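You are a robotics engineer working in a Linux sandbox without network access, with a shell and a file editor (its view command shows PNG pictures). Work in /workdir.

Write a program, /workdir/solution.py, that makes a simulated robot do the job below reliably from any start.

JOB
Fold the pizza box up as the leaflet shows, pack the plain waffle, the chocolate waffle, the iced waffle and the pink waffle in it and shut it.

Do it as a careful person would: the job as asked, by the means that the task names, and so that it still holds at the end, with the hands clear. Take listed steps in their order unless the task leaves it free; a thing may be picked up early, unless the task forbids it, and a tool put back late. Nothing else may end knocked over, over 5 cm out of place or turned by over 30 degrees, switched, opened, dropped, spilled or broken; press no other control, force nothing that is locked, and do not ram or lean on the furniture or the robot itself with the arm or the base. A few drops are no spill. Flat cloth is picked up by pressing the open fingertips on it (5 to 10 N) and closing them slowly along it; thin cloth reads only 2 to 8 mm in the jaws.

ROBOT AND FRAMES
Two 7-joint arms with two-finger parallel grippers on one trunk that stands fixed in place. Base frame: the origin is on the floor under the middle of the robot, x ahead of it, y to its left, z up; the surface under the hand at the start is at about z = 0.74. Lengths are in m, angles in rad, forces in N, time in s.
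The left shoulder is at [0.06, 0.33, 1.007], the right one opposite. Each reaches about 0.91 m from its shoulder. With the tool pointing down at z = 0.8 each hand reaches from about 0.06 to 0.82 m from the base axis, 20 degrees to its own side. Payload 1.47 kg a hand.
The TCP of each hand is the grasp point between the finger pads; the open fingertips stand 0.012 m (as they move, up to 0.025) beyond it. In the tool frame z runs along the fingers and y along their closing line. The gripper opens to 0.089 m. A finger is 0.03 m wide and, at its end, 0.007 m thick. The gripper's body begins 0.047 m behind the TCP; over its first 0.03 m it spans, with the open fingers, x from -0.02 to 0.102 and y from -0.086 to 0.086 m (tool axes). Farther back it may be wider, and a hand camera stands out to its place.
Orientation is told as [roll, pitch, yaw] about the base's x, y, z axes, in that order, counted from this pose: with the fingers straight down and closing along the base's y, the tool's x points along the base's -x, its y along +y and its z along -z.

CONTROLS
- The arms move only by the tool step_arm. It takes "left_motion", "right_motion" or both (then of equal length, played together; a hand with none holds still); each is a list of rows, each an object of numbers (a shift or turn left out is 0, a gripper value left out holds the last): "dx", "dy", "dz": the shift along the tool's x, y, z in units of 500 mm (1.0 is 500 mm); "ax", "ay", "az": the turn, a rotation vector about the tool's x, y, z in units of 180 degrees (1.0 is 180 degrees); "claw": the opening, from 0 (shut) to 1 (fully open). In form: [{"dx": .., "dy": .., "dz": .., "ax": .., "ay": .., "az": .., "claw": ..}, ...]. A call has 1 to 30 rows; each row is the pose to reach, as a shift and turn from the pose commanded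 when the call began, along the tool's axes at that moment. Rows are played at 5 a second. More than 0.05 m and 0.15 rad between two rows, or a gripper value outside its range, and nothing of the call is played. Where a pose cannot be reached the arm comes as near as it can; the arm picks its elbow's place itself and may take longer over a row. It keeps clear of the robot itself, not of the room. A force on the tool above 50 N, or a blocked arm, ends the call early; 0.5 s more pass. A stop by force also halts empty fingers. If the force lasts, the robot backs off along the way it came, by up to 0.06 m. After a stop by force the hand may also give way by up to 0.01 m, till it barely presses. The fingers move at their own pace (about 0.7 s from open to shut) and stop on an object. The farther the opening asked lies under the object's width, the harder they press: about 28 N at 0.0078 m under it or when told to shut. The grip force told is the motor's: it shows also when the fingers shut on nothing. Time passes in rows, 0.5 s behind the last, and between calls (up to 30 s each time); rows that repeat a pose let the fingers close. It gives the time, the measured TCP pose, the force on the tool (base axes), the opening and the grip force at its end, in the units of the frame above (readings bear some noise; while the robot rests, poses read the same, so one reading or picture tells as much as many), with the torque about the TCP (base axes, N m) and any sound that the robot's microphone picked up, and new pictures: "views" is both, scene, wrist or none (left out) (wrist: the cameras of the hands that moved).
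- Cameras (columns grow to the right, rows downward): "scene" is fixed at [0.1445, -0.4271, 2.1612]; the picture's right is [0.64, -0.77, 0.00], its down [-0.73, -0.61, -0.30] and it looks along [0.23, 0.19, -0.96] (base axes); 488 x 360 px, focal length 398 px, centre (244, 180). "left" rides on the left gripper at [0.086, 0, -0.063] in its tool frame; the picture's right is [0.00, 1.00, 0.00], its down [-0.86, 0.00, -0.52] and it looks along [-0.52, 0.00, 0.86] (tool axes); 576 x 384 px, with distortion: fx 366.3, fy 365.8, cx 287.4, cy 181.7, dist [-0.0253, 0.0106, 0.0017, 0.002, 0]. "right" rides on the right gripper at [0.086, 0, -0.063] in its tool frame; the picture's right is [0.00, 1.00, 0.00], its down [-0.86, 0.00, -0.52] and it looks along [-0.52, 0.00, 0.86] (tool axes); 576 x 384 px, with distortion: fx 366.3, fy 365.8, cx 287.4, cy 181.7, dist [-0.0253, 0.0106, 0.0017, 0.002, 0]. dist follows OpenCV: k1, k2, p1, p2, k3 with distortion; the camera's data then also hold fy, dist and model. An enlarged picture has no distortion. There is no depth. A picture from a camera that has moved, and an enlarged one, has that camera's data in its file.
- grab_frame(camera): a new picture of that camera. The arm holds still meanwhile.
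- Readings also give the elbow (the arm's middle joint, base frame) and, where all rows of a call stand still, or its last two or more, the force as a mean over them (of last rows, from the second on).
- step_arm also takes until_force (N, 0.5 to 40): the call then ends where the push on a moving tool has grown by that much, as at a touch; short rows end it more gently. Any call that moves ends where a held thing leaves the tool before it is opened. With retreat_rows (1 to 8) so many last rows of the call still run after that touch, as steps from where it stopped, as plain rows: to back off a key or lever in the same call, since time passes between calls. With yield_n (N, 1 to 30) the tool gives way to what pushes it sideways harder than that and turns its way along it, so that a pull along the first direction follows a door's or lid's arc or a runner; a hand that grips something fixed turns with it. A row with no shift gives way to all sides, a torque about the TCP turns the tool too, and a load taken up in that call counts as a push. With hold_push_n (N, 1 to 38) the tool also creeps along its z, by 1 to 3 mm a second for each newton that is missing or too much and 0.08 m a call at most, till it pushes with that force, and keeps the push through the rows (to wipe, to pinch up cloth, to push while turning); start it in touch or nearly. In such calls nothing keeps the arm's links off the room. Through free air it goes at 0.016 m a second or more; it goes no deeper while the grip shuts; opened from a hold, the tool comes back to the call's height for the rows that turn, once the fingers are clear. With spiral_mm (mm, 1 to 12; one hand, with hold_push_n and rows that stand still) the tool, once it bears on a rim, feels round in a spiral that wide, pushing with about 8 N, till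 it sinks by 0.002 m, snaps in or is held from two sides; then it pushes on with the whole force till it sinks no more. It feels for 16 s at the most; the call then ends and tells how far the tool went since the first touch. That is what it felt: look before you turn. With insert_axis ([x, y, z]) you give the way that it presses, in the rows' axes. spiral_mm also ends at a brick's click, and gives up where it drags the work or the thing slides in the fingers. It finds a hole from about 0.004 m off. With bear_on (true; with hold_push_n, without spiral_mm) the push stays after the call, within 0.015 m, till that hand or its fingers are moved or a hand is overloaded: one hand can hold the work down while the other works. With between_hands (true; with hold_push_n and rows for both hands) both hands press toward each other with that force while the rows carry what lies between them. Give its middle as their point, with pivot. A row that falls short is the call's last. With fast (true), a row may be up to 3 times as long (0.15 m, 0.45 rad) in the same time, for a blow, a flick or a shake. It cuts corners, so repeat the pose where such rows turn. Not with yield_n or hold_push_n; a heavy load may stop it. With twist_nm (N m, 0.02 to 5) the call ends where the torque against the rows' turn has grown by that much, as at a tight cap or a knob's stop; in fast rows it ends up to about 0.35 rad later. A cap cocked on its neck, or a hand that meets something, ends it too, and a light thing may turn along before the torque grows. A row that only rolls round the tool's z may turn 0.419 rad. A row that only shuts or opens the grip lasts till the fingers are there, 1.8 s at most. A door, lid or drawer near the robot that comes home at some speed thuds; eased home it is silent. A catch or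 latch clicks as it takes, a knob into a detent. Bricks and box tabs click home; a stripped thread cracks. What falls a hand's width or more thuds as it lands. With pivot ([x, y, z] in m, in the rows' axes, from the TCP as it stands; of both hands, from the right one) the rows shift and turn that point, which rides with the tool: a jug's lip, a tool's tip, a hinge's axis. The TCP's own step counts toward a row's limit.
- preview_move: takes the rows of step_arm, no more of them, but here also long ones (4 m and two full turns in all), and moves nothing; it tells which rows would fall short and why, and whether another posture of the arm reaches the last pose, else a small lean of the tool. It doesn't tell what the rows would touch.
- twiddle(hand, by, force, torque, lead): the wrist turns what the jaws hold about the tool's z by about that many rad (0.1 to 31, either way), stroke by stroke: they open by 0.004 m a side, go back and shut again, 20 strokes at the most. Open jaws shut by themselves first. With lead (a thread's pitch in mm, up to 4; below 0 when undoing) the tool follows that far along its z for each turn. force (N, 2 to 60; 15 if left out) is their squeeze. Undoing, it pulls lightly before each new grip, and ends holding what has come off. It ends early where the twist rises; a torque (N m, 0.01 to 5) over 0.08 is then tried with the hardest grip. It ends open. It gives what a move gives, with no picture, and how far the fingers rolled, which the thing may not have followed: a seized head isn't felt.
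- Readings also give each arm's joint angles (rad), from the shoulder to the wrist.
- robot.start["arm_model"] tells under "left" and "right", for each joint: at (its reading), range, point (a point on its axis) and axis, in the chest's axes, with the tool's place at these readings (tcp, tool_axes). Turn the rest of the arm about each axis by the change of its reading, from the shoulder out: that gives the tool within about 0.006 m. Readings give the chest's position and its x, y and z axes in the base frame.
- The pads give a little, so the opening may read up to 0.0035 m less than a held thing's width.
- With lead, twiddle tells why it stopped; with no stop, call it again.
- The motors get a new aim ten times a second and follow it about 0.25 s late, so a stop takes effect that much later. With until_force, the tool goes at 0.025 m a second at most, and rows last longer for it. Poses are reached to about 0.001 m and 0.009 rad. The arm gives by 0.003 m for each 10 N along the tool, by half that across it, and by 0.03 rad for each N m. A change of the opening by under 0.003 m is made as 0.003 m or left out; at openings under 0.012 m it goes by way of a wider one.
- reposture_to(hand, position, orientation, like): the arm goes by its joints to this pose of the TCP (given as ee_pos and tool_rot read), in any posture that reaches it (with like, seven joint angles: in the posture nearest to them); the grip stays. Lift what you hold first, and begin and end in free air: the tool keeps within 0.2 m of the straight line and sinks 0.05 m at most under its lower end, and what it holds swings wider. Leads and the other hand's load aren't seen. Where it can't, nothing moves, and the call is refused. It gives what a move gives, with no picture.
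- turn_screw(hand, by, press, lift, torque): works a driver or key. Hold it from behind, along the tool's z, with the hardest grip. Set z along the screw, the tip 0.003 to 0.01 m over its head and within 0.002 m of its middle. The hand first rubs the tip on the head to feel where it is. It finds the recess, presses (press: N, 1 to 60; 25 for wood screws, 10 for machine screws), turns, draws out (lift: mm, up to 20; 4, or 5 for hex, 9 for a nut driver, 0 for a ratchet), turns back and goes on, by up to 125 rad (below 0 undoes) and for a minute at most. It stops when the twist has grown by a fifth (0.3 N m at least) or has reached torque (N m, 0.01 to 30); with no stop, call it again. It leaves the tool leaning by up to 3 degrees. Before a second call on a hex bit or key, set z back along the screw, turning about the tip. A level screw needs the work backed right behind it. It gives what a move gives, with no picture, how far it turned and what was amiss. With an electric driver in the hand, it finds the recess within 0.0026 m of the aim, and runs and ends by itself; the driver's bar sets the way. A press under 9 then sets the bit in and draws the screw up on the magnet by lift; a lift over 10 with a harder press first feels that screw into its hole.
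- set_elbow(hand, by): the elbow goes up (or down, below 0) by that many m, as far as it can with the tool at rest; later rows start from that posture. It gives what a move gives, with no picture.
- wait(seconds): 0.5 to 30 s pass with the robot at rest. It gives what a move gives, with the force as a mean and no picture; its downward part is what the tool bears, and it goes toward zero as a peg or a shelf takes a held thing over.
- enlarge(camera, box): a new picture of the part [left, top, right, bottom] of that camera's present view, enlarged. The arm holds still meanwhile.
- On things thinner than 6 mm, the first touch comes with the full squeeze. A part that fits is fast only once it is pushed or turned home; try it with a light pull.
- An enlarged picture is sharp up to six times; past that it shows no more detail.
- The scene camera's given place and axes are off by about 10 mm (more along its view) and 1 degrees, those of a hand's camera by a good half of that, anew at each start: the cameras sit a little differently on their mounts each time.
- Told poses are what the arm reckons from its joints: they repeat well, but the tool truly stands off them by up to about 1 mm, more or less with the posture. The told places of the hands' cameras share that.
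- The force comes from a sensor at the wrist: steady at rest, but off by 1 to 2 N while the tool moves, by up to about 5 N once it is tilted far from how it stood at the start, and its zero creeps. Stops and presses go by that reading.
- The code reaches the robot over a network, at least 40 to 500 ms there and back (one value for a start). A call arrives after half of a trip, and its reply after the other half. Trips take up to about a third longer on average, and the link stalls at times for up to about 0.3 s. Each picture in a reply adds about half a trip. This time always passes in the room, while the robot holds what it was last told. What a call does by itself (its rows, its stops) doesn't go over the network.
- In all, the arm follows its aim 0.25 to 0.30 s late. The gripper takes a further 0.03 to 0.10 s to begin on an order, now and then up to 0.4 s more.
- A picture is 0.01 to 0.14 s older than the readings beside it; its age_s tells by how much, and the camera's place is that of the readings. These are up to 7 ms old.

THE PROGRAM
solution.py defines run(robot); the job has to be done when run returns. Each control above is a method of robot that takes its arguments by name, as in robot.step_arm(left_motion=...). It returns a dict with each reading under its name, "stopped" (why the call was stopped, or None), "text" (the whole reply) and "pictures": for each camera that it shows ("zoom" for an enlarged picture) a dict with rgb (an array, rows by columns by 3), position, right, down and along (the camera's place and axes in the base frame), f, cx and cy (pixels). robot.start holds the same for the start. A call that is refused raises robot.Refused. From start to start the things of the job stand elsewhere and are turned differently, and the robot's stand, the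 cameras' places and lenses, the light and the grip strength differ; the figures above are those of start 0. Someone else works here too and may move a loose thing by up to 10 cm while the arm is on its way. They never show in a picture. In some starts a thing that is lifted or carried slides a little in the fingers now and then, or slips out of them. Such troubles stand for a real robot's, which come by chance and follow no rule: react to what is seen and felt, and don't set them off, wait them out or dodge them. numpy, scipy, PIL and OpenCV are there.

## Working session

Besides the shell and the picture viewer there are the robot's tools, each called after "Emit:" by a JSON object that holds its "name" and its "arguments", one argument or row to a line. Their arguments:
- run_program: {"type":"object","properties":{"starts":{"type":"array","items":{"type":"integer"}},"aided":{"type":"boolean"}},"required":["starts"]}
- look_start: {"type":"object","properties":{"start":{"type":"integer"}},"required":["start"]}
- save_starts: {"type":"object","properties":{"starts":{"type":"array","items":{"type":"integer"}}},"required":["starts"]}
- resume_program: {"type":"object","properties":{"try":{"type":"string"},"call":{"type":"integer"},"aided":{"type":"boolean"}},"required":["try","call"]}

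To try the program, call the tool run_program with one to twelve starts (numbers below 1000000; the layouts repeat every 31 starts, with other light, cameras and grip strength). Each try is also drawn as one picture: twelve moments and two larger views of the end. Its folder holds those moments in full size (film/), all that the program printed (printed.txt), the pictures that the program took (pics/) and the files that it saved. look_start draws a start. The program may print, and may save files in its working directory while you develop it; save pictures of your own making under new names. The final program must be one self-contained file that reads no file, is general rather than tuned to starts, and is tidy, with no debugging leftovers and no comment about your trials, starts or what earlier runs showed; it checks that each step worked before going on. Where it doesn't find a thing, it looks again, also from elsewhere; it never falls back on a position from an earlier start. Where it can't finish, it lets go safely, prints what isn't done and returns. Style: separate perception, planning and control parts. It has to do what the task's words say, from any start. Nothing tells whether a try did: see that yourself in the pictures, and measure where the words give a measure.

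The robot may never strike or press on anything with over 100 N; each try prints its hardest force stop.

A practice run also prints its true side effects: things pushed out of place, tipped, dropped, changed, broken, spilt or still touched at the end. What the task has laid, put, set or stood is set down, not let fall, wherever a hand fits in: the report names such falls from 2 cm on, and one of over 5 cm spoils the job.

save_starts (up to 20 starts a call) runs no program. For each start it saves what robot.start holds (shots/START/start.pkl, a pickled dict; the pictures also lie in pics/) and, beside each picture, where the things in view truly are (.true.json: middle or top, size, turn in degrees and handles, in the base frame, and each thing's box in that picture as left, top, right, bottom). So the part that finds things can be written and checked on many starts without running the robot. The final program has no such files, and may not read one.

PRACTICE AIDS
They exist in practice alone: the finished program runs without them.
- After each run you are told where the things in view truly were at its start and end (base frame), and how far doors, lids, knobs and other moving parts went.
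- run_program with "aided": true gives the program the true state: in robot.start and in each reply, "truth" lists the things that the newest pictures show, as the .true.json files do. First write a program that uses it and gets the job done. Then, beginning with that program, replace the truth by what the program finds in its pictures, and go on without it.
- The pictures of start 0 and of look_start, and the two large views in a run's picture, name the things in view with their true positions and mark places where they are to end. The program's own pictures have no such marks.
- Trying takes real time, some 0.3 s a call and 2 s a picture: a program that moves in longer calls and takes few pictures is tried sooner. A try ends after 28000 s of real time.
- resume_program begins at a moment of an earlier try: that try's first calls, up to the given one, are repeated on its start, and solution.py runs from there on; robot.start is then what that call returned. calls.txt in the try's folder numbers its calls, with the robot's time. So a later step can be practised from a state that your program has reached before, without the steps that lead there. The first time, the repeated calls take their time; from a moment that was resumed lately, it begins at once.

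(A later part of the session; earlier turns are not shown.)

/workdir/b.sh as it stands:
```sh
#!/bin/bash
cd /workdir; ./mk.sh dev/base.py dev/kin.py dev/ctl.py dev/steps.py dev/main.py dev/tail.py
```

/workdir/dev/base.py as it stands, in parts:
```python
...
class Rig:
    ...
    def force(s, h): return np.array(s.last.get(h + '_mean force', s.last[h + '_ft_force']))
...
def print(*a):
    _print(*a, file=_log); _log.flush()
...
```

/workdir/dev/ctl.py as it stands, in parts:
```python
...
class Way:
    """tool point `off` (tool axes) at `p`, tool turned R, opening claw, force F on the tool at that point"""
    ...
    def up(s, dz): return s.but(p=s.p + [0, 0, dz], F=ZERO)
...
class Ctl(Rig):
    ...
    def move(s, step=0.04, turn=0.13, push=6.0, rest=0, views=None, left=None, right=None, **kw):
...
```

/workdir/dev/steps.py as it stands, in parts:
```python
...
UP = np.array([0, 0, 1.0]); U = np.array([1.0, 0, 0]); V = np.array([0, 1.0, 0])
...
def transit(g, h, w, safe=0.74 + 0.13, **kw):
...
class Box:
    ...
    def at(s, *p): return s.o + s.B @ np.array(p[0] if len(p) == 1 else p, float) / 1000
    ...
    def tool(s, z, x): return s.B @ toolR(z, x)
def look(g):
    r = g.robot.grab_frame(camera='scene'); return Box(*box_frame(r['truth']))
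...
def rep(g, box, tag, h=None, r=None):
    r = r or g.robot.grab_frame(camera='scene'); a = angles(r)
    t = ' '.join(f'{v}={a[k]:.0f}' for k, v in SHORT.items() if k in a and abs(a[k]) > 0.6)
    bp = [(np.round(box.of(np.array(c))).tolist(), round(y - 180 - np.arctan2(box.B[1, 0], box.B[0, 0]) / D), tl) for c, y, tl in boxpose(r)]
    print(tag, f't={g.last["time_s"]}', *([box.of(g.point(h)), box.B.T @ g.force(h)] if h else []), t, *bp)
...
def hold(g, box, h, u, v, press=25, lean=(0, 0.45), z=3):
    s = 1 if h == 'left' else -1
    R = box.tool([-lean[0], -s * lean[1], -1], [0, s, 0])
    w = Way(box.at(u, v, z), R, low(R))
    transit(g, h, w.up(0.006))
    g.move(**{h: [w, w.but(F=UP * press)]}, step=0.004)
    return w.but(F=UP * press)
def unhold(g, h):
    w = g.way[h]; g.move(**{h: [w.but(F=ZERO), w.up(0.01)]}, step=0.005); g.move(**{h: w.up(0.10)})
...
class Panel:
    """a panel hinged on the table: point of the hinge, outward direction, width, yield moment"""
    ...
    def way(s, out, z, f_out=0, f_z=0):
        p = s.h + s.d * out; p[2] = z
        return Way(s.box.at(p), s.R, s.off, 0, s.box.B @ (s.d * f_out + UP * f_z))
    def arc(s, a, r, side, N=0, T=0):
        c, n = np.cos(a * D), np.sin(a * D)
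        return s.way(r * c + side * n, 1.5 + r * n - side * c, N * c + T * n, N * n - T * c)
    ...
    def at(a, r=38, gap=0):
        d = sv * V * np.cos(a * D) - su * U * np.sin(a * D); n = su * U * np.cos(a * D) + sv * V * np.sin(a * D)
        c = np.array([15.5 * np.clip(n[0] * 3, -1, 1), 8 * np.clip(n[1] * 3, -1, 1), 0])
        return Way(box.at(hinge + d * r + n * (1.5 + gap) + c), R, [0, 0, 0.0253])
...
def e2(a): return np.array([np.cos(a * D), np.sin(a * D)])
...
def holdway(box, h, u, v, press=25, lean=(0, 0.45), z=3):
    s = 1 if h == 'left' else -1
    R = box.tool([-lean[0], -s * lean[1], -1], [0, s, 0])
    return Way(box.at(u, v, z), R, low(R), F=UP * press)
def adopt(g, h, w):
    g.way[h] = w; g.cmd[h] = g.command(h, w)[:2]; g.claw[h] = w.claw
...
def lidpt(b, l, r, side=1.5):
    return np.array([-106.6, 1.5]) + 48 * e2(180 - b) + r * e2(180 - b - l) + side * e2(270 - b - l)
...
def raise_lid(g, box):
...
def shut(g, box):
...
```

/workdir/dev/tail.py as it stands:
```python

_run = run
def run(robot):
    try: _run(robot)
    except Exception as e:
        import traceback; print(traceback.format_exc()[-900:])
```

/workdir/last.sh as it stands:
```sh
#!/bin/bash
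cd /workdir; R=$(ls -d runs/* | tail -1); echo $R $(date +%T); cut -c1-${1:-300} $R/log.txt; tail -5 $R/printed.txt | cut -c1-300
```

```bash
cd /workdir; for r in 042 043 044 049; do echo == $r; cut -c1-170 runs/${r}_start21/log.txt | sed 's/LS=90 RS=90//; s/WT=95 IW=84//'; done
```

```text
== 042
[ 0.5 -0.   0.7] [[ 1. -0. -0.]
 [ 0.  1.  0.]
 [ 0. -0.  1.]]
CALL 6
lifted t=298.7 [ 124.2 -253.9   29.3] [18.7  0.8 11. ]  LB=91 RB=90 IW=84 LW=48 ([0.0, 0.0, 2.0], -360, 0)
swept t=309.0 [  58.2 -304.1    7.1] [-0.1  0.7 27.6]  LB=91 RB=90 IW=84 LW=172 ([0.0, 1.0, 2.0], -360, 0)
left t=312.6 [ 128.3 -303.9   34.5] [-0.1 -0.1  0. ]  LB=91 RB=90 IW=84 LW=96 ([0.0, 1.0, 2.0], -360, 0)
  note: ['stopped in row 12 (left hand): the arm was blocked; the commanded pose is now the measured one']
^^^^^^^^^^^^^^^^^^^^^^^^^^^^^^^^^^^^^^^^^^^^^^^^^^^^
  File "solution.py", line 282, in lift
    against(g, h, grip, [P.way(P.L + 6, 0), P.way(P.L + 6, 0, 0, 3), P.way(P.L, 0, 2, 3), P.way(P.L, 0, N / 2, 3), P.way(P.L, 0.3, N, 2)], step=0.004, push=3, rest=1)
    ~~~~~~~^^^^^^^^^^^^^^^^^^^^^^^^^^^^^^^^^^^^^^^^^^^^^^^^^^^^^^^^^^^^^^^^^^^^^^^^^^^^^^^^^^^^^^^^^^^^^^^^^^^^^^^^^^^^^^^^^^^^^^^^^^^^^^^^^^^^^^^^^^^^^^^^^^^^^^^^^^^
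  File "solution.py", line 267, in against
    return g.move(**{h: ways, OTHER[h]: [grip.but(F=grip.F - share * w.F * [1, 1, 0]) for w in ways]}, **kw)
           ~~~~~~^^^^^^^^^^^^^^^^^^^^^^^^^^^^^^^^^^^^^^^^^^^^^^^^^^^^^^^^^^^^^^^^^^^^^^^^^^^^^^^^^^^^^^^^^^^
  File "solution.py", line 211, in move
    if (r['stopped'] and not kw) or 'out of reach' in r['text']: raise Stop()
                                                                 ^^^^^^^^^^^^
<run_path>.Stop

== 043
  note: ['stopped in row 12 (left hand): the arm was blocked; the commanded pose is now the measured one']
^^^^^^^^^^^^^^^^^^^^^^^^^^^^^^^^^^^^^^^^^^^^^^^^^^^^
  File "solution.py", line 282, in lift
    against(g, h, grip, [P.way(P.L + 6, 0), P.way(P.L + 6, 0, 0, 3), P.way(P.L, 0, 2, 3), P.way(P.L, 0, N / 2, 3), P.way(P.L, 0.3, N, 2)], step=0.004, push=3, rest=1)
    ~~~~~~~^^^^^^^^^^^^^^^^^^^^^^^^^^^^^^^^^^^^^^^^^^^^^^^^^^^^^^^^^^^^^^^^^^^^^^^^^^^^^^^^^^^^^^^^^^^^^^^^^^^^^^^^^^^^^^^^^^^^^^^^^^^^^^^^^^^^^^^^^^^^^^^^^^^^^^^^^^^
  File "solution.py", line 267, in against
    return g.move(**{h: ways, OTHER[h]: [grip.but(F=grip.F - share * w.F * [1, 1, 0]) for w in ways]}, **kw)
           ~~~~~~^^^^^^^^^^^^^^^^^^^^^^^^^^^^^^^^^^^^^^^^^^^^^^^^^^^^^^^^^^^^^^^^^^^^^^^^^^^^^^^^^^^^^^^^^^^
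  File "solution.py", line 211, in move
    if (r['stopped'] and not kw) or 'out of reach' in r['text']: raise Stop()
                                                                 ^^^^^^^^^^^^
<run_path>.Stop

== 044
lifted t=325.2 [-123.6 -255.4   26.3] [-15.4  -1.2   5.9]   LW=96 RW=46 ([-1.0, 1.0, 2.0], -360, 0)
swept t=335.2 [ -63.6 -304.5    9.2] [1.3 1.2 6.7]   LW=96 RW=163 ([-3.0, 2.0, 2.0], -358, 0)
left t=338.8 [-127.  -305.3   32.8] [ 0.4 -0.1  0. ]   LW=96 RW=69 ([-3.0, 2.0, 2.0], -358, 0)
lifted t=349.2 [  14.3 -382.9   28.8] [ -2.5 -16.1  10.1]   LW=96 RW=69 FL=46 ([-3.0, 2.0, 2.0], -358, 0)
swept t=358.5 [   9.  -319.5    6.8] [-3.8 -2.8 20. ]   LW=96 RW=69 FL=172 ([-3.0, 2.0, 2.0], -358, 0)
left t=362.1 [  15.4 -388.5   33.7] [0.1 0.2 0.2]   LW=96 RW=69 FL=95 ([-3.0, 2.0, 2.0], -358, 0)
end t=368.4   LW=96 RW=69 FL=95 ([-4.0, 3.0, 2.0], -358, 0)
== 049
at 90 1 t=379.0 [ -97.9 -299.8   32.6] [-0.4  0.   0.8]   LW=96 RW=94 FL=95 ([0.0, 0.0, 2.0], -360, 0)
waited t=381.2 [ -98.3 -299.8   32.6] [-0.2  0.3  2.4]   LW=96 RW=93 FL=95 ([0.0, 0.0, 2.0], -360, 0)
at 120 3 t=383.1 [ -82.8 -300.    27.9] [-1.8 -1.4  1.4]   LW=96 RW=120 FL=95 ([0.0, 0.0, 2.0], -360, 0)
waited t=404.3 [ -82.8 -299.9   27.9] [-2.2 -1.5  1. ]   LW=96 RW=120 FL=95 ([0.0, 0.0, 2.0], -360, 0)
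back t=406.4   LW=96 RW=80 FL=95 ([0.0, 0.0, 2.0], -360, 0)
at 140 4 t=409.2 [ -74.6 -300.1   21.9] [-1.5 -0.   3.1]   LW=96 RW=139 FL=95 ([0.0, 0.0, 2.0], -360, 0)
at 160 5 t=411.1 [ -68.7 -300.1   13.9] [-0.3 -0.4  4.6]   LW=96 RW=157 FL=95 ([0.0, 0.0, 2.0], -360, 0)
back t=413.4   LW=96 RW=79 FL=95 ([0.0, 0.0, 2.0], -360, 0)
at 160 5 t=416.6 [ -68.3 -300.3   13.4] [-0.5 -1.1  4.5]   LW=96 RW=158 FL=95 ([0.0, 0.0, 2.0], -360, 0)
waited t=437.7 [ -68.4 -300.2   13.4] [-0.4 -1.4  4.6]   LW=96 RW=158 FL=95 ([0.0, 0.0, 2.0], -360, 0)
back t=439.9   LW=96 RW=79 FL=95 ([0.0, 0.0, 2.0], -360, 0)
at 160 3 t=443.0 [ -69.1 -299.8   13.9] [-0.6 -0.1  4.2]   LW=96 RW=156 FL=95 ([0.0, 0.0, 2.0], -360, 0)
at 172 8 t=444.8 [ -66.7 -300.     6.1] [1.9 0.4 5. ]   LW=96 RW=172 FL=95 ([0.0, 0.0, 2.0], -360, 0)
back t=447.2   LW=96 RW=81 FL=95 ([0.0, 0.0, 2.0], -360, 0)
at 160 3 t=450.4 [ -69.  -300.    13.3] [-0.8 -0.4  3.7]   LW=96 RW=158 FL=95 ([0.0, 0.0, 2.0], -360, 0)
at 172 12 t=452.3 [ -67.4 -300.     5.7] [0.4 0.6 9.1]   LW=96 RW=172 FL=95 ([0.0, 0.0, 2.0], -360, 0)
back t=454.7   LW=96 RW=80 FL=95 ([0.0, 0.0, 2.0], -360, 0)
at 160 3 t=457.8 [ -69.3 -300.    13.3] [-1.1 -0.6  3.5]   LW=96 RW=157 FL=95 ([0.0, 0.0, 2.0], -360, 0)
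at 172 18 t=460.0 [ -67.3 -300.1    5.7] [-0.3  0.3 14.8]   LW=96 RW=172 FL=95 ([0.0, 0.0, 2.0], -360, 0)
back t=462.6   LW=96 RW=82 FL=95 ([0.0, 0.0, 2.0], -360, 0)
```

```bash
cd /workdir; cat > dev/main.py <<'EOF'

def run(robot):
    g = Ctl(robot); box = look(g); h = 'right'
    grip = hold(g, box, 'left', 15, -205, 25)
    for s in (-1, 1):
        P = Panel(box, (s * 97.2, -270), s * U, 38, 0.31, -V if s < 0 else U)
        transit(g, h, P.way(30, 25))
        def go(a, T=0, r=30, step=0.008):
            g.move(right=[P.arc(x, r, 1.5, 0, T) for x in a], step=step, rest=2); rep(g, box, f'at {a[-1]} {T}', h)
        go([75, 90, 120, 140, 160], 3); go([172], 20)
        for a in (160, 140, 120, 100, 90, 80, 70, 60, 45): go([a], step=0.004)
        g.last = robot.wait(seconds=3); rep(g, box, 'waited', h)
        go([75, 90, 120, 140, 160], 3); go([172], 20)
        go([140, 115, 90, 60, 45], step=0.015)
        g.last = robot.wait(seconds=3); rep(g, box, 'waited', h)
        g.move(right=g.way['right'].up(0.06)); rep(g, box, 'up', h)
EOF
./b.sh
```

```text
(no output)
```

Emit:
{"name": "resume_program", "arguments": {
  "try": "044_start21",
  "call": 183,
  "aided": true
}}

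```text
start 21: the program ran to its end; ended at 469 s after 73 calls; force stops 0; side effects: picnic lid is still touched; picture: runs/051_start21/film.png
truly, at the start (base frame, m): pizza box middle [0.503, -0.113, 0.741], turned 180.0 degrees; plain waffle middle [0.554, 0.261, 0.757], turned 6.0 degrees; pizza box inside top [0.503, -0.115, 0.743], turned 180.0 degrees; chocolate waffle middle [0.466, 0.256, 0.757], turned 1.0 degrees; iced waffle middle [0.547, 0.386, 0.757], turned -1.0 degrees; pink waffle middle [0.459, 0.381, 0.757], turned 5.0 degrees; pizza box right front ear middle [0.378, 0.02, 0.741], turned to -0.0 degrees (shut 90.0, open 0.0); waffle board middle [0.506, 0.321, 0.744], turned 3.0 degrees; pizza box right side middle [0.378, -0.113, 0.741], turned to 0.0 degrees (shut 90.0, open 0.0); pizza box front wall middle [0.503, 0.018, 0.741], turned to -0.0 degrees (shut 90.0, open 0.0); pizza box wall top middle [0.503, 0.045, 0.741], turned to 0.0 degrees (shut 90.0, open 0.0); pizza box inner wall middle [0.503, 0.072, 0.741], turned to 0.0 degrees (shut 90.0, open 0.0); pizza box right back ear middle [0.378, -0.243, 0.741], turned to 0.0 degrees (shut 90.0, open 0.0); pizza box back wall middle [0.503, -0.244, 0.741], turned to -0.0 degrees (shut 90.0, open 0.0); pizza box left front ear middle [0.629, 0.02, 0.741], turned to -0.0 degrees (shut 90.0, open 0.0); pizza box left side middle [0.629, -0.113, 0.741], turned to 0.0 degrees (shut 90.0, open 0.0)
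truly, at the end (base frame, m): pizza box middle [0.499, -0.022, 0.742], turned -178.0 degrees; plain waffle middle [0.554, 0.261, 0.757], turned 6.0 degrees; chocolate waffle middle [0.466, 0.256, 0.757], turned 1.0 degrees; iced waffle middle [0.547, 0.386, 0.757], turned -1.0 degrees; pink waffle middle [0.459, 0.381, 0.757], turned 5.0 degrees; pizza box lid middle [0.507, -0.278, 0.741], turned to 0.1 degrees (shut 90.0, open 0.0); pizza box back wall middle [0.503, -0.153, 0.741], turned to -0.1 degrees (shut 90.0, open 0.0); pizza box left lid wing middle [0.6, -0.279, 0.76], turned to 102.1 degrees (shut 90.0, open 0.0); pizza box right lid wing middle [0.413, -0.284, 0.76], turned to 100.5 degrees (shut 90.0, open 0.0); pizza box left back ear middle [0.577, -0.122, 0.766], turned to 91.1 degrees (shut 90.0, open 0.0); pizza box lid flap middle [0.51, -0.378, 0.761], turned to 95.0 degrees (shut 90.0, open 0.0); pizza box left side middle [0.601, -0.019, 0.766], turned to 89.9 degrees (shut 90.0, open 0.0); pizza box right side middle [0.398, -0.025, 0.766], turned to 89.9 degrees (shut 90.0, open 0.0); pizza box inner wall middle [0.496, 0.078, 0.765], turned to 84.4 degrees (shut 90.0, open 0.0); pizza box wall top middle [0.496, 0.082, 0.789], turned to 94.8 degrees (shut 90.0, open 0.0); pizza box leaflet middle [0.93, -0.082, 0.873], turned -81.0 degrees
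truly, parts that move: pizza box right front ear turns from 90 (shut) to 0 (open) degrees: -0 at the start, -0 to -0 on the way, -0 at the end; pizza box right side turns from 90 (shut) to 0 (open) degrees: 0 at the start, 0 to 89.9 on the way, 89.9 at the end; pizza box front wall turns from 90 (shut) to 0 (open) degrees: -0 at the start, -0 to -0 on the way, -0 at the end; pizza box wall top turns from 90 (shut) to 0 (open) degrees: 0 at the start, 0 to 94.8 on the way, 94.8 at the end; pizza box inner wall turns from 90 (shut) to 0 (open) degrees: 0 at the start, 0 to 84.4 on the way, 84.4 at the end; pizza box right back ear turns from 90 (shut) to 0 (open) degrees: 0 at the start, 0 to 0 on the way, 0 at the end; pizza box back wall turns from 90 (shut) to 0 (open) degrees: -0 at the start, -0.1 to -0 on the way, -0.1 at the end; pizza box left front ear turns from 90 (shut) to 0 (open) degrees: -0 at the start, -0 to -0 on the way, -0 at the end
```

```bash
cd /workdir; ./last.sh 260 | sed 's/LS=90 RS=90//; s/WT=95 IW=84//'
```

```text
runs/051_start21 23:47:56
at 160 3 t=380.3 [ -68.6 -269.9   14.2] [-0.5 -1.2  4.2]   LW=96 RW=156 FL=95 ([0.0, 0.0, 2.0], -360, 0)
at 172 20 t=382.4 [ -67.1 -269.5    5.7] [-1.9 -0.8 16.6]   LW=96 RW=172 FL=95 ([0.0, 0.0, 2.0], -360, 0)
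at 160 0 t=384.8 [ -70.6 -269.7   13.7] [-2.4 -0.5  2.2]   LW=96 RW=156 FL=95 ([0.0, 0.0, 2.0], -360, 0)
at 140 0 t=387.0 [ -76.3 -269.7   22.7] [-1.7  0.5  1.1]   LW=96 RW=136 FL=95 ([0.0, 0.0, 2.0], -360, 0)
at 120 0 t=389.1 [ -83.7 -269.5   28.5] [-0.4 -0.1  1. ]   LW=96 RW=119 FL=95 ([0.0, 0.0, 2.0], -360, 0)
at 100 0 t=391.3 [ -93.6 -269.7   31.8] [0.4 0.4 2.5]   LW=96 RW=103 FL=95 ([0.0, 0.0, 2.0], -360, 0)
at 90 0 t=393.3 [ -99.  -269.4   32.6] [0.2 0.2 2.7]   LW=96 RW=96 FL=95 ([0.0, 0.0, 2.0], -360, 0)
at 80 0 t=395.2 [-103.5 -269.5   32.6] [0.5 0.  4.9]   LW=96 RW=89 FL=95 ([0.0, 0.0, 2.0], -360, 0)
at 70 0 t=397.2 [-108.  -269.5   32.4] [0.2 0.3 5.8]   LW=96 RW=83 FL=95 ([0.0, 0.0, 2.0], -360, 0)
at 60 0 t=399.1 [-112.3 -269.3   31.6] [-1.5 -0.3 12.6]   LW=96 RW=77 FL=95 ([0.0, 0.0, 2.0], -360, 0)
at 45 0 t=401.1 [-118.4 -269.3   29.9] [-6.3 -1.6 21.2]   LW=96 RW=67 FL=95 ([0.0, 0.0, 2.0], -360, 0)
waited t=405.2 [-118.5 -269.2   29.8] [-6.6 -1.5 21.2]   LW=96 RW=67 FL=95 ([0.0, 0.0, 2.0], -360, 0)
at 160 3 t=408.6 [ -69.4 -269.8   14. ] [-0.4 -0.2  3.9]   LW=96 RW=156 FL=95 ([0.0, 0.0, 2.0], -360, 0)
at 172 20 t=410.8 [ -68.  -270.     5.4] [-0.1  0.1 15.3]   LW=96 RW=172 FL=95 ([0.0, 0.0, 2.0], -360, 0)
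at 45 0 t=414.1 [-120.1 -269.6   21.7] [ 0.  -0.2  0.1]   LW=96 RW=100 FL=95 ([0.0, 0.0, 2.0], -360, 0)
waited t=418.3 [-120.  -269.7   21.8] [ 0.1 -0.2  0.1]   LW=96 RW=100 FL=95 ([0.0, 0.0, 2.0], -360, 0)
up t=419.8 [-119.7 -270.2   82. ] [ 0.1 -0.4  0.2]   LW=96 RW=100 FL=95 ([0.0, 0.0, 2.0], -360, 0)
at 160 3 t=427.9 [  69.  -269.8   13.5] [2.5 1.  3.2]   LW=157 RW=100 FL=95 ([0.0, 0.0, 2.0], -360, 0)
at 172 20 t=430.1 [  65.9 -270.2    5.9] [ 3.4  1.1 18.9]   LW=172 RW=100 FL=95 ([0.0, 0.0, 2.0], -360, 0)
at 160 0 t=432.4 [  68.3 -270.3   14.2] [-0.2  0.4  3.1]   LW=156 RW=100 FL=95 ([0.0, 0.0, 2.0], -360, 0)
at 140 0 t=434.6 [  75.3 -270.4   22.4] [ 1.7 -0.4  1.4]   LW=136 RW=100 FL=95 ([0.0, 0.0, 2.0], -360, 0)
at 120 0 t=437.6 [  82.6 -270.1   29. ] [ 1.4 -0.1  0.2]   LW=118 RW=100 FL=95 ([0.0, 0.0, 2.0], -360, 0)
at 100 0 t=439.7 [  91.6 -270.1   31.9] [ 0.1 -0.2  0.1]   LW=100 RW=100 FL=95 ([0.0, 0.0, 2.0], -360, 0)
at 90 0 t=441.7 [  97.3 -270.4   31.5] [0.  0.1 0.2]   LW=100 RW=100 FL=95 ([0.0, 0.0, 2.0], -360, 0)
at 80 0 t=443.6 [ 102.6 -270.5   31.5] [ 0.2 -0.   0. ]   LW=100 RW=100 FL=95 ([0.0, 0.0, 2.0], -360, 0)
at 70 0 t=445.6 [ 107.5 -270.5   29.8] [0.2 0.1 0.1]   LW=100 RW=100 FL=95 ([0.0, 0.0, 2.0], -360, 0)
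at 60 0 t=447.6 [ 112.5 -270.4   27. ] [ 0.  -0.   0.1]   LW=100 RW=100 FL=95 ([0.0, 0.0, 2.0], -360, 0)
at 45 0 t=449.6 [ 118.  -270.4   22.2] [-0.1  0.2  0.2]   LW=100 RW=100 FL=95 ([0.0, 0.0, 2.0], -360, 0)
waited t=453.7 [ 118.  -270.4   22.2] [-0.   0.3  0.2]   LW=100 RW=100 FL=95 ([0.0, 0.0, 2.0], -360, 0)
at 160 3 t=457.1 [  67.8 -270.5   13. ] [ 2.5 -0.8  3.2]   LW=159 RW=100 FL=95 ([0.0, 0.0, 2.0], -360, 0)
at 172 20 t=459.2 [  64.5 -270.5    6.2] [ 3.  -0.6 18.7]   LW=172 RW=100 FL=95 ([0.0, 0.0, 2.0], -360, 0)
at 45 0 t=462.6 [ 117.1 -270.3   22. ] [0.2 0.1 0.2]   LW=102 RW=100 FL=95 ([0.0, 0.0, 2.0], -360, 0)
waited t=466.8 [ 117.1 -270.4   22. ] [0.1 0.3 0.2]   LW=102 RW=100 FL=95 ([0.0, 0.0, 2.0], -360, 0)
up t=468.5 [ 118.3 -270.5   82.1] [0.1 0.2 0.4]   LW=102 RW=100 FL=95 ([0.0, 0.0, 2.0], -360, 0)
```

```bash
cd /workdir; tail -3 runs/051_start21/calls.txt | cut -c1-150; cat > dev/main.py <<'EOF'

def run(robot):
    g = Ctl(robot); box = look(g); h = 'right'
    adopt(g, 'left', holdway(box, 'left', 15, -205, 25))
    g.move(right=g.way['right'].up(0.05)); unhold(g, 'left'); box = look(g); rep(g, box, 'free')
    print('CALL', g.n)
    raise_lid(g, box); box = look(g); print('CALL', g.n)
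    shut(g, box)
    g.last = robot.wait(seconds=5); rep(g, box, 'end')
EOF
./b.sh
```

```text
254 467.0 s grab_frame
255 468.5 s step_arm
256 468.7 s grab_frame
```

Emit:
{"name": "resume_program", "arguments": {
  "try": "051_start21",
  "call": 256,
  "aided": true
}}

```text
start 21: the program ran to its end; ended at 555 s after 55 calls; force stops 0; side effects: picnic lid is still touched; picture: runs/052_start21/film.png
truly, at the start (base frame, m): pizza box middle [0.503, -0.113, 0.741], turned 180.0 degrees; plain waffle middle [0.554, 0.261, 0.757], turned 6.0 degrees; pizza box inside top [0.503, -0.115, 0.743], turned 180.0 degrees; chocolate waffle middle [0.466, 0.256, 0.757], turned 1.0 degrees; iced waffle middle [0.547, 0.386, 0.757], turned -1.0 degrees; pink waffle middle [0.459, 0.381, 0.757], turned 5.0 degrees; pizza box right front ear middle [0.378, 0.02, 0.741], turned to -0.0 degrees (shut 90.0, open 0.0); waffle board middle [0.506, 0.321, 0.744], turned 3.0 degrees; pizza box right side middle [0.378, -0.113, 0.741], turned to 0.0 degrees (shut 90.0, open 0.0); pizza box front wall middle [0.503, 0.018, 0.741], turned to -0.0 degrees (shut 90.0, open 0.0); pizza box wall top middle [0.503, 0.045, 0.741], turned to 0.0 degrees (shut 90.0, open 0.0); pizza box inner wall middle [0.503, 0.072, 0.741], turned to 0.0 degrees (shut 90.0, open 0.0); pizza box right back ear middle [0.378, -0.243, 0.741], turned to 0.0 degrees (shut 90.0, open 0.0); pizza box back wall middle [0.503, -0.244, 0.741], turned to -0.0 degrees (shut 90.0, open 0.0); pizza box left front ear middle [0.629, 0.02, 0.741], turned to -0.0 degrees (shut 90.0, open 0.0); pizza box left side middle [0.629, -0.113, 0.741], turned to 0.0 degrees (shut 90.0, open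 0.0)
truly, at the end (base frame, m): pizza box middle [0.5, -0.018, 0.741], turned -178.0 degrees; chocolate waffle middle [0.466, 0.256, 0.757], turned 1.0 degrees; iced waffle middle [0.547, 0.386, 0.757], turned -1.0 degrees; pizza box lid flap middle [0.498, 0.03, 0.908], turned to 93.9 degrees (shut 90.0, open 0.0); pizza box lid middle [0.501, -0.058, 0.856], turned to 59.5 degrees (shut 90.0, open 0.0); pizza box right lid wing middle [0.407, -0.046, 0.844], turned to 100.3 degrees (shut 90.0, open 0.0); pizza box left lid wing middle [0.593, -0.041, 0.845], turned to 101.9 degrees (shut 90.0, open 0.0); pizza box wall top middle [0.497, 0.085, 0.789], turned to 94.6 degrees (shut 90.0, open 0.0); pizza box front wall middle [0.497, 0.089, 0.766], turned to 89.4 degrees (shut 90.0, open 0.0); pizza box inner wall middle [0.497, 0.081, 0.765], turned to 84.5 degrees (shut 90.0, open 0.0); pizza box right side middle [0.398, -0.021, 0.766], turned to 89.9 degrees (shut 90.0, open 0.0); pizza box left side middle [0.601, -0.015, 0.766], turned to 89.9 degrees (shut 90.0, open 0.0); pizza box back wall middle [0.503, -0.129, 0.765], turned to 78.8 degrees (shut 90.0, open 0.0); waffle board middle [0.506, 0.321, 0.744], turned 3.0 degrees; pizza box leaflet middle [0.93, -0.082, 0.873], turned -81.0 degrees
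truly, parts that move: pizza box right front ear turns from 90 (shut) to 0 (open) degrees: -0 at the start, -0 to -0 on the way, -0 at the end; pizza box right side turns from 90 (shut) to 0 (open) degrees: 0 at the start, 0 to 89.9 on the way, 89.9 at the end; pizza box front wall turns from 90 (shut) to 0 (open) degrees: -0 at the start, -0 to 89.4 on the way, 89.4 at the end; pizza box wall top turns from 90 (shut) to 0 (open) degrees: 0 at the start, 0 to 94.8 on the way, 94.6 at the end; pizza box inner wall turns from 90 (shut) to 0 (open) degrees: 0 at the start, 0 to 84.5 on the way, 84.5 at the end; pizza box right back ear turns from 90 (shut) to 0 (open) degrees: 0 at the start, 0 to 90.4 on the way, 90.4 at the end; pizza box back wall turns from 90 (shut) to 0 (open) degrees: -0 at the start, -0.1 to 90.5 on the way, 78.8 at the end; pizza box left front ear turns from 90 (shut) to 0 (open) degrees: -0 at the start, -0 to -0 on the way, -0 at the end
```

```bash
cd /workdir; ./last.sh 260 | sed 's/LS=90 RS=90//; s/WT=95 IW=84//'
```

```text
runs/052_start21 23:54:18
free t=474.0   LW=102 RW=100 FL=95 ([0.0, 0.0, 2.0], -360, 0)
CALL 3
grip t=484.9 [  -0.1 -357.6    1.8] [0.5 0.3 0.2]  LB=91  LW=102 RW=100 FL=95 ([0.0, 0.0, 1.0], -360, 0)
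up t=488.7 [  -0.4 -309.9  147.7] [ 1.1  3.3 -3.7]   BW=27 LID=11 LW=102 RW=100 FL=76 ([0.0, 0.0, 1.0], -360, 0)
up t=493.9 [ -0.3 -85.  251.3] [ 4.  -0.8 -1.6]  BW=88 LID=9 LW=102 RW=100 FL=46 ([-1.0, 0.0, 1.0], -361, 0)
back t=498.7 [  -0.2 -298.6  163.3] [-0.3 -1.4  1.4]   BW=39 LID=1 LW=102 RW=100 FL=95 ([0.0, 0.0, 1.0], -360, 0)
open t=501.9 [  -0.  -298.2  163.3] [ 0.1 -0.1  0.1]   BW=26 LID=-1 LW=102 RW=100 FL=94 ([0.0, 0.0, 1.0], -360, 0)
free t=506.8   BW=26 LID=-1 LW=102 RW=100 FL=94 ([0.0, 0.0, 1.0], -360, 0)
CALL 14
under t=520.2 [  -0.3 -288.1  138.6] [-0.  -0.5  0.4]  RB=90  BW=39 LW=102 RW=100 FL=94 ([0.0, 0.0, 2.0], -360, 0)
a t=525.2 [   0.2 -122.   228.5] [ 0.1 -0.7  0.2]   BW=81 LID=7 LW=102 RW=100 FL=94 ([0.0, 3.0, 2.0], -360, 0)
a t=528.4 [ -0.9 -35.7 193.4] [ 0.2 -1.1  0.7]   BW=90 LID=25 LW=102 RW=100 FL=94 ([0.0, 5.0, 2.0], -360, 0)
shut 35 t=530.6 [ -0.3 -20.4 167.3] [-0.  -0.8  1. ]   BW=90 LID=34 LW=102 RW=100 FL=94 ([0.0, 5.0, 1.0], -360, 0)
shut 45 t=532.7 [ -0.5 -12.4 139.9] [-0.2 -0.8  1.1] RS=90  BW=90 LID=44 LW=102 RW=100 FL=94 ([0.0, 5.0, 1.0], -360, 0)
shut 55 t=534.7 [ -0.2  -6.  117.3] [ 0.5 -0.8  1. ] RS=90  BW=90 LID=54 LW=102 RW=100 FL=94 ([1.0, 5.0, 1.0], -360, 0)
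shut 65 t=536.6 [-0.3 -5.2 95.2] [ 0.5 -0.2  1.4] RS=90 WT=95 BW=90 LID=64 LW=102 RW=100 FL=94 ([1.0, 5.0, 1.0], -360, 0)
shut 75 t=538.6 [-0.4  0.9 77.1] [-0.  -0.3  2.5] RS=90 WT=95 BW=90 LID=75 LW=102 RW=100 FL=105 ([1.0, 5.0, 1.0], -360, 0)
shut 82 t=540.4 [-0.3  3.5 64.9] [-0.6 -0.9  4.4]  WT=95 BW=90 LID=82 LW=102 RW=100 FL=115 ([1.0, 5.0, 1.0], -360, 0)
shut 88 t=542.1 [ 0.2  2.5 58.5] [-5.2 -5.9 14.7]  WT=95 BW=89 LID=87 LW=102 RW=100 FL=112 ([1.0, 5.0, 1.0], -360, 0)
off t=545.3  FW=89  BW=79 LID=60 LW=102 RW=100 FL=94 ([1.0, 4.0, 1.0], -360, 0)
off t=548.8  FW=89  BW=79 LID=60 LW=102 RW=100 FL=94 ([1.0, 4.0, 1.0], -360, 0)
end t=555.0  FW=89  BW=79 LID=60 LW=102 RW=100 FL=94 ([1.0, 4.0, 1.0], -360, 0)
```

```bash
cd /workdir; tail -1 runs/052_start21/calls.txt | cut -c1-150; cat > dev/main.py <<'EOF'

def run(robot):
    g = Ctl(robot); box = look(g); h = 'right'
    def W(p, F=(0, 0), lean=0):
        return Way(box.at(0, *p), box.tool([0, -np.tan(lean * D), -1], U), [0, -0.0063, 0.0253], 0, box.B @ [0, F[0], F[1]])
    def go(ways, tag, step=0.012):
        g.move(right=ways, step=step, rest=1); rep(g, box, tag, h)
    transit(g, 'left', Way(box.at(0, 300, 200), box.tool(-UP, U)))
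    transit(g, h, W(lidpt(79, 55, 170)), safe=0.74 + 0.22)
    for b, l in ((84, 62), (88, 68), (90, 73), (90, 78), (90, 82), (90, 86), (90, 89), (90, 90)):
        go([W(lidpt(b, l, 170), 2 * e2(min(180 - l + 15, 180)), -5)], f'shut {l}', 0.008)
        if np.linalg.norm(g.force(h)) > 12: break
    else:
        for N in (5, 10, 20): go([W(lidpt(90, 90, 170), (-2, N), -5)], f'press {N}')
    g.move(left=g.way['left'], right=g.way['right'], views='both')
    for z in (1, 3, 6, 12, 25, 50, 100): go([W(lidpt(90, 90, 170) + [0, z], lean=-5)], f'off {z}')
    g.last = robot.wait(seconds=5); rep(g, box, 'end')
EOF
./b.sh
```

```text
311 555.2 s grab_frame
```

Emit:
{"name": "resume_program", "arguments": {
  "try": "052_start21",
  "call": 311,
  "aided": true
}}

```text
start 21: the program ran to its end; ended at 603 s after 42 calls; force stops 0; side effects: picnic lid is still touched; picture: runs/053_start21/film.png
truly, at the start (base frame, m): pizza box middle [0.503, -0.113, 0.741], turned 180.0 degrees; plain waffle middle [0.554, 0.261, 0.757], turned 6.0 degrees; pizza box inside top [0.503, -0.115, 0.743], turned 180.0 degrees; chocolate waffle middle [0.466, 0.256, 0.757], turned 1.0 degrees; iced waffle middle [0.547, 0.386, 0.757], turned -1.0 degrees; pink waffle middle [0.459, 0.381, 0.757], turned 5.0 degrees; pizza box right front ear middle [0.378, 0.02, 0.741], turned to -0.0 degrees (shut 90.0, open 0.0); waffle board middle [0.506, 0.321, 0.744], turned 3.0 degrees; pizza box right side middle [0.378, -0.113, 0.741], turned to 0.0 degrees (shut 90.0, open 0.0); pizza box front wall middle [0.503, 0.018, 0.741], turned to -0.0 degrees (shut 90.0, open 0.0); pizza box wall top middle [0.503, 0.045, 0.741], turned to 0.0 degrees (shut 90.0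, open 0.0); pizza box inner wall middle [0.503, 0.072, 0.741], turned to 0.0 degrees (shut 90.0, open 0.0); pizza box right back ear middle [0.378, -0.243, 0.741], turned to 0.0 degrees (shut 90.0, open 0.0); pizza box back wall middle [0.503, -0.244, 0.741], turned to -0.0 degrees (shut 90.0, open 0.0); pizza box left front ear middle [0.629, 0.02, 0.741], turned to -0.0 degrees (shut 90.0, open 0.0); pizza box left side middle [0.629, -0.113, 0.741], turned to 0.0 degrees (shut 90.0, open 0.0)
truly, at the end (base frame, m): pizza box middle [0.502, -0.013, 0.741], turned -178.0 degrees; plain waffle middle [0.554, 0.261, 0.757], turned 6.0 degrees; chocolate waffle middle [0.466, 0.256, 0.757], turned 1.0 degrees; iced waffle middle [0.547, 0.386, 0.757], turned -1.0 degrees; pink waffle middle [0.459, 0.381, 0.757], turned 5.0 degrees; pizza box lid flap middle [0.5, 0.058, 0.876], turned to 92.4 degrees (shut 90.0, open 0.0); pizza box lid middle [0.503, -0.038, 0.841], turned to 66.0 degrees (shut 90.0, open 0.0); pizza box wall top middle [0.499, 0.09, 0.789], turned to 94.6 degrees (shut 90.0, open 0.0); pizza box right lid wing middle [0.409, -0.028, 0.827], turned to 100.3 degrees (shut 90.0, open 0.0); pizza box inner wall middle [0.499, 0.087, 0.765], turned to 84.5 degrees (shut 90.0, open 0.0); pizza box front wall middle [0.499, 0.094, 0.766], turned to 89.5 degrees (shut 90.0, open 0.0); pizza box right side middle [0.401, -0.016, 0.766], turned to 91.6 degrees (shut 90.0, open 0.0); waffle board middle [0.506, 0.321, 0.744], turned 3.0 degrees; pizza box back wall middle [0.505, -0.123, 0.766], turned to 83.2 degrees (shut 90.0, open 0.0)
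truly, parts that move: pizza box right front ear turns from 90 (shut) to 0 (open) degrees: -0 at the start, -0 to -0 on the way, -0 at the end; pizza box right side turns from 90 (shut) to 0 (open) degrees: 0 at the start, 0 to 91.7 on the way, 91.6 at the end; pizza box front wall turns from 90 (shut) to 0 (open) degrees: -0 at the start, -0 to 89.5 on the way, 89.5 at the end; pizza box wall top turns from 90 (shut) to 0 (open) degrees: 0 at the start, 0 to 94.8 on the way, 94.6 at the end; pizza box inner wall turns from 90 (shut) to 0 (open) degrees: 0 at the start, 0 to 84.5 on the way, 84.5 at the end; pizza box right back ear turns from 90 (shut) to 0 (open) degrees: 0 at the start, 0 to 0 on the way, 0 at the end; pizza box back wall turns from 90 (shut) to 0 (open) degrees: -0 at the start, -0.1 to 90.5 on the way, 83.2 at the end; pizza box left front ear turns from 90 (shut) to 0 (open) degrees: -0 at the start, -0 to -0 on the way, -0 at the end
```

```bash
cd /workdir; ./last.sh 260 | sed 's/LS=90 RS=90//; s/WT=95 IW=84//'
```

```text
runs/053_start21 23:58:59
shut 62 t=563.5 [ -0.4  29.4 144.8] [ 0.4 -0.2  0.4] LS=92 RS=92 LB=91  BW=82 LID=63 LW=102 RW=102 FL=94 ([2.0, 5.0, 1.0], -360, 0)
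shut 68 t=565.7 [ -0.8  47.2 119.2] [ 0.2 -0.3  0.3] LS=92 RS=92 LB=89  BW=84 LID=71 LW=102 RW=100 FL=94 ([2.0, 5.0, 1.0], -360, 0)
shut 73 t=567.7 [-1.1 56.3 99.6] [0.  0.  0.6] LS=92 RS=92 LB=89 WT=95 BW=86 LID=77 LW=102 RW=100 FL=94 ([2.0, 5.0, 1.0], -360, 0)
shut 78 t=569.5 [-0.9 59.6 85.4] [-0.  -0.2  0.4] LS=92 RS=92 LB=90 WT=95 BW=87 LID=81 LW=102 RW=100 FL=94 ([2.0, 5.0, 1.0], -360, 0)
shut 82 t=571.3 [-1.6 61.7 73.2] [-0.  -0.2  0.5] LS=92 RS=92 LB=90 WT=95 BW=87 LID=85 LW=102 RW=100 FL=94 ([2.0, 5.0, 1.0], -360, 0)
shut 86 t=573.1 [-1.2 62.8 61.4] [-0.1 -0.3  0.5] LS=92 RS=92 LB=90 WT=95 BW=88 LID=88 LW=102 RW=100 FL=94 ([2.0, 5.0, 1.0], -360, 0)
shut 89 t=574.9 [-0.4 62.9 53.2] [ 0.1 -0.   0.6] LS=92 RS=92 LB=90 WT=95 BW=89 LID=91 LW=102 RW=100 FL=93 ([2.0, 5.0, 1.0], -360, 0)
shut 90 t=576.5 [-0.6 63.  49.7] [0.3 0.1 0.6] LS=92 RS=92 LB=90 WT=95 BW=89 LID=92 LW=102 RW=100 FL=93 ([2.0, 5.0, 1.0], -360, 0)
press 5 t=578.2 [-1.9 63.2 48. ] [ 0.4 -0.   0.5] LS=92 RS=92 LB=90  BW=89 LID=92 LW=102 RW=100 FL=93 ([2.0, 5.0, 1.0], -360, 0)
press 10 t=579.8 [-2.7 62.7 46. ] [1.2 0.5 3.1] LS=92 RS=92 LB=90  BW=89 LID=93 LW=102 RW=100 FL=93 ([2.0, 5.0, 1.0], -360, 0)
press 20 t=581.5 [-2.7 63.  45.6] [ 0.1 -0.2 13.6] LS=92 RS=92 LB=90  BW=89 LID=93 LW=102 RW=100 FL=94 ([2.0, 5.0, 1.0], -360, 0)
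off 1 t=585.1 [-0.5 62.5 52.2] [ 0.6 -0.4  0.4] LS=92 RS=92 FW=90  LID=92 FL=92 ([2.0, 5.0, 1.0], -360, 0)
off 3 t=586.7 [-0.7 62.8 54.5] [ 0.2 -0.2  0.4] LS=92 RS=92 FW=90  LID=91 FL=92 ([2.0, 5.0, 1.0], -360, 0)
off 6 t=588.2 [ 0.2 63.1 57.1] [-0.1  0.   0.6] LS=92 RS=92 FW=90  LID=90 FL=92 ([2.0, 5.0, 1.0], -360, 0)
off 12 t=589.8 [-0.3 63.  62.7] [ 0.2 -0.2  0.4] LS=92 RS=92 FW=90  LID=89 FL=92 ([2.0, 5.0, 1.0], -360, 0)
off 25 t=591.6 [-0.  63.  76.5] [ 0.1 -0.3  0.4] RS=92 FW=90  LID=84 FL=92 ([2.0, 5.0, 1.0], -360, 0)
off 50 t=593.6 [ -0.2  63.2 101. ] [-0.1  0.   0.4] RS=92 FW=90  LID=78 FL=92 ([2.0, 5.0, 1.0], -360, 0)
off 100 t=596.0 [  0.   63.3 151.4] [-0.1  0.   0.3] RS=92 FW=90  LID=66 FL=92 ([2.0, 5.0, 1.0], -360, 0)
end t=602.1 RS=92 FW=90  LID=66 FL=92 ([2.0, 5.0, 1.0], -360, 0)
```

```bash
cd /workdir; for r in runs/032_* runs/033_*; do echo == $r; grep -E "swept|left t|lifted" $r/log.txt | cut -c1-140 | head -8; done
```

```text
== runs/032_start10
lifted t=27.5 [-133.5   44.6   34.3] [-12.3   1.2   3.8] RS=46 ([0.0, 0.0, 1.0], -360, 0)
swept t=37.7 [-69.8 -34.9  26.7] [-9.  -0.1  7.5] RS=142 RF=-14 RB=-14 ([1.0, -0.0, 1.0], -360, 0)
left t=40.9 [-140.1  -34.8   32.7] [0.2 0.1 0.3] RS=75 RF=-2 RB=-2 ([1.0, -0.0, 1.0], -360, 0)
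swept t=50.2 [-59.7 -34.5  14.9] [-8.1 -0.6 27.4] RS=162 RF=-79 RB=-79 ([1.0, -0.0, 1.0], -360, 0)
left t=53.8 [-140.9  -34.8   32.9] [0.  0.2 0. ] RS=90 RF=-41 RB=-41 ([1.0, -0.0, 1.0], -360, 0)
== runs/032_start12
== runs/032_start20
lifted t=26.6 [133.6  44.9  33.6] [17.1 -0.3  8.9] LS=46 ([-1.0, 0.0, 1.0], -360, 0)
swept t=35.8 [ 67.6 -35.3  27.7] [ 7.4 -0.7  8.8] LS=142 LF=-15 LB=-15 ([-1.0, 0.0, 1.0], -360, 0)
left t=38.8 [139.9 -35.2  32.4] [ 0.1  0.2 -0.3] LS=74 LF=-3 LB=-3 ([-1.0, 0.0, 1.0], -360, 0)
swept t=47.6 [ 60.1 -35.5  14.8] [ 5.8 -0.8 26.6] LS=162 LF=-79 LB=-79 ([-1.0, 0.0, 1.0], -360, 0)
left t=51.0 [139.5 -34.9  33. ] [-0.2  0.3 -0.6] LS=89 LF=-40 LB=-40 ([-1.0, 0.0, 1.0], -360, 0)
== runs/032_start30
lifted t=28.2 [134.4  44.7  34. ] [17.5 -0.7  9.9] LS=46 ([-1.0, 0.0, 1.0], -360, 0)
swept t=38.2 [ 68.1 -35.3  27.7] [ 8.9 -0.1  7.6] LS=142 LF=-17 LB=-16 ([-1.0, 0.0, 1.0], -360, 0)
left t=41.7 [138.8 -34.4  32.6] [-0.1  0.1 -0.1] LS=76 LF=-5 LB=-5 ([-1.0, 0.0, 1.0], -360, 0)
swept t=51.7 [ 60.2 -34.8  15. ] [ 6.6 -0.6 27.7] LS=162 LF=-79 LB=-79 ([-1.0, 0.0, 1.0], -360, 0)
left t=55.5 [140.1 -35.6  33.3] [ 0.3 -0.   0.3] LS=91 LF=-42 LB=-42 ([-1.0, 0.0, 1.0], -360, 0)
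== runs/033_start21
lifted t=28.2 [135.4  44.6  34.2] [18.6 -0.3 10.4] LS=46 ([0.0, 0.0, 1.0], 0, 0)
swept t=39.9 [ 60.8 -35.3  15.2] [ 6.6 -1.7 27.8] LS=162 LF=-79 LB=-79 ([0.0, 0.0, 1.0], 0, 0)
left t=43.6 [139.9 -35.3  33.6] [0.3 0.  0.4] LS=89 LF=-41 LB=-41 ([0.0, 0.0, 1.0], 0, 0)
lifted t=55.8 [-133.8   44.6   34.2] [-13.9  -0.4   6.4] LS=89 RS=47 LF=-41 LB=-41 ([0.0, 0.0, 1.0], 0, 0)
swept t=67.4 [-61.7 -35.4  14.3] [-12.2  -3.   30.5] LS=89 RS=162 LF=-41 RF=-79 LB=-41 RB=-79 ([1.0, 0.0, 1.0], -360, 0)
left t=71.2 [-139.7  -35.1   33. ] [0.1 0.  0.3] LS=89 RS=90 LF=-41 RF=-41 LB=-41 RB=-41 ([1.0, 0.0, 1.0], -360, 0)
ear left t=104.8 [ 86.4 130.8 101.5] [ 0.   0.6 -0.5] LS=82 RS=90 LF=88 LB=-41 RB=-41 ([1.0, 0.0, 1.0], -360, 0)
ear left t=127.5 [-86.3 131.  101.5] [ 0.   0.2 -0.4] LS=90 RS=83 LF=88 RF=89 LB=-41 RB=-41 ([0.0, 0.0, 1.0], -360, 0)
```

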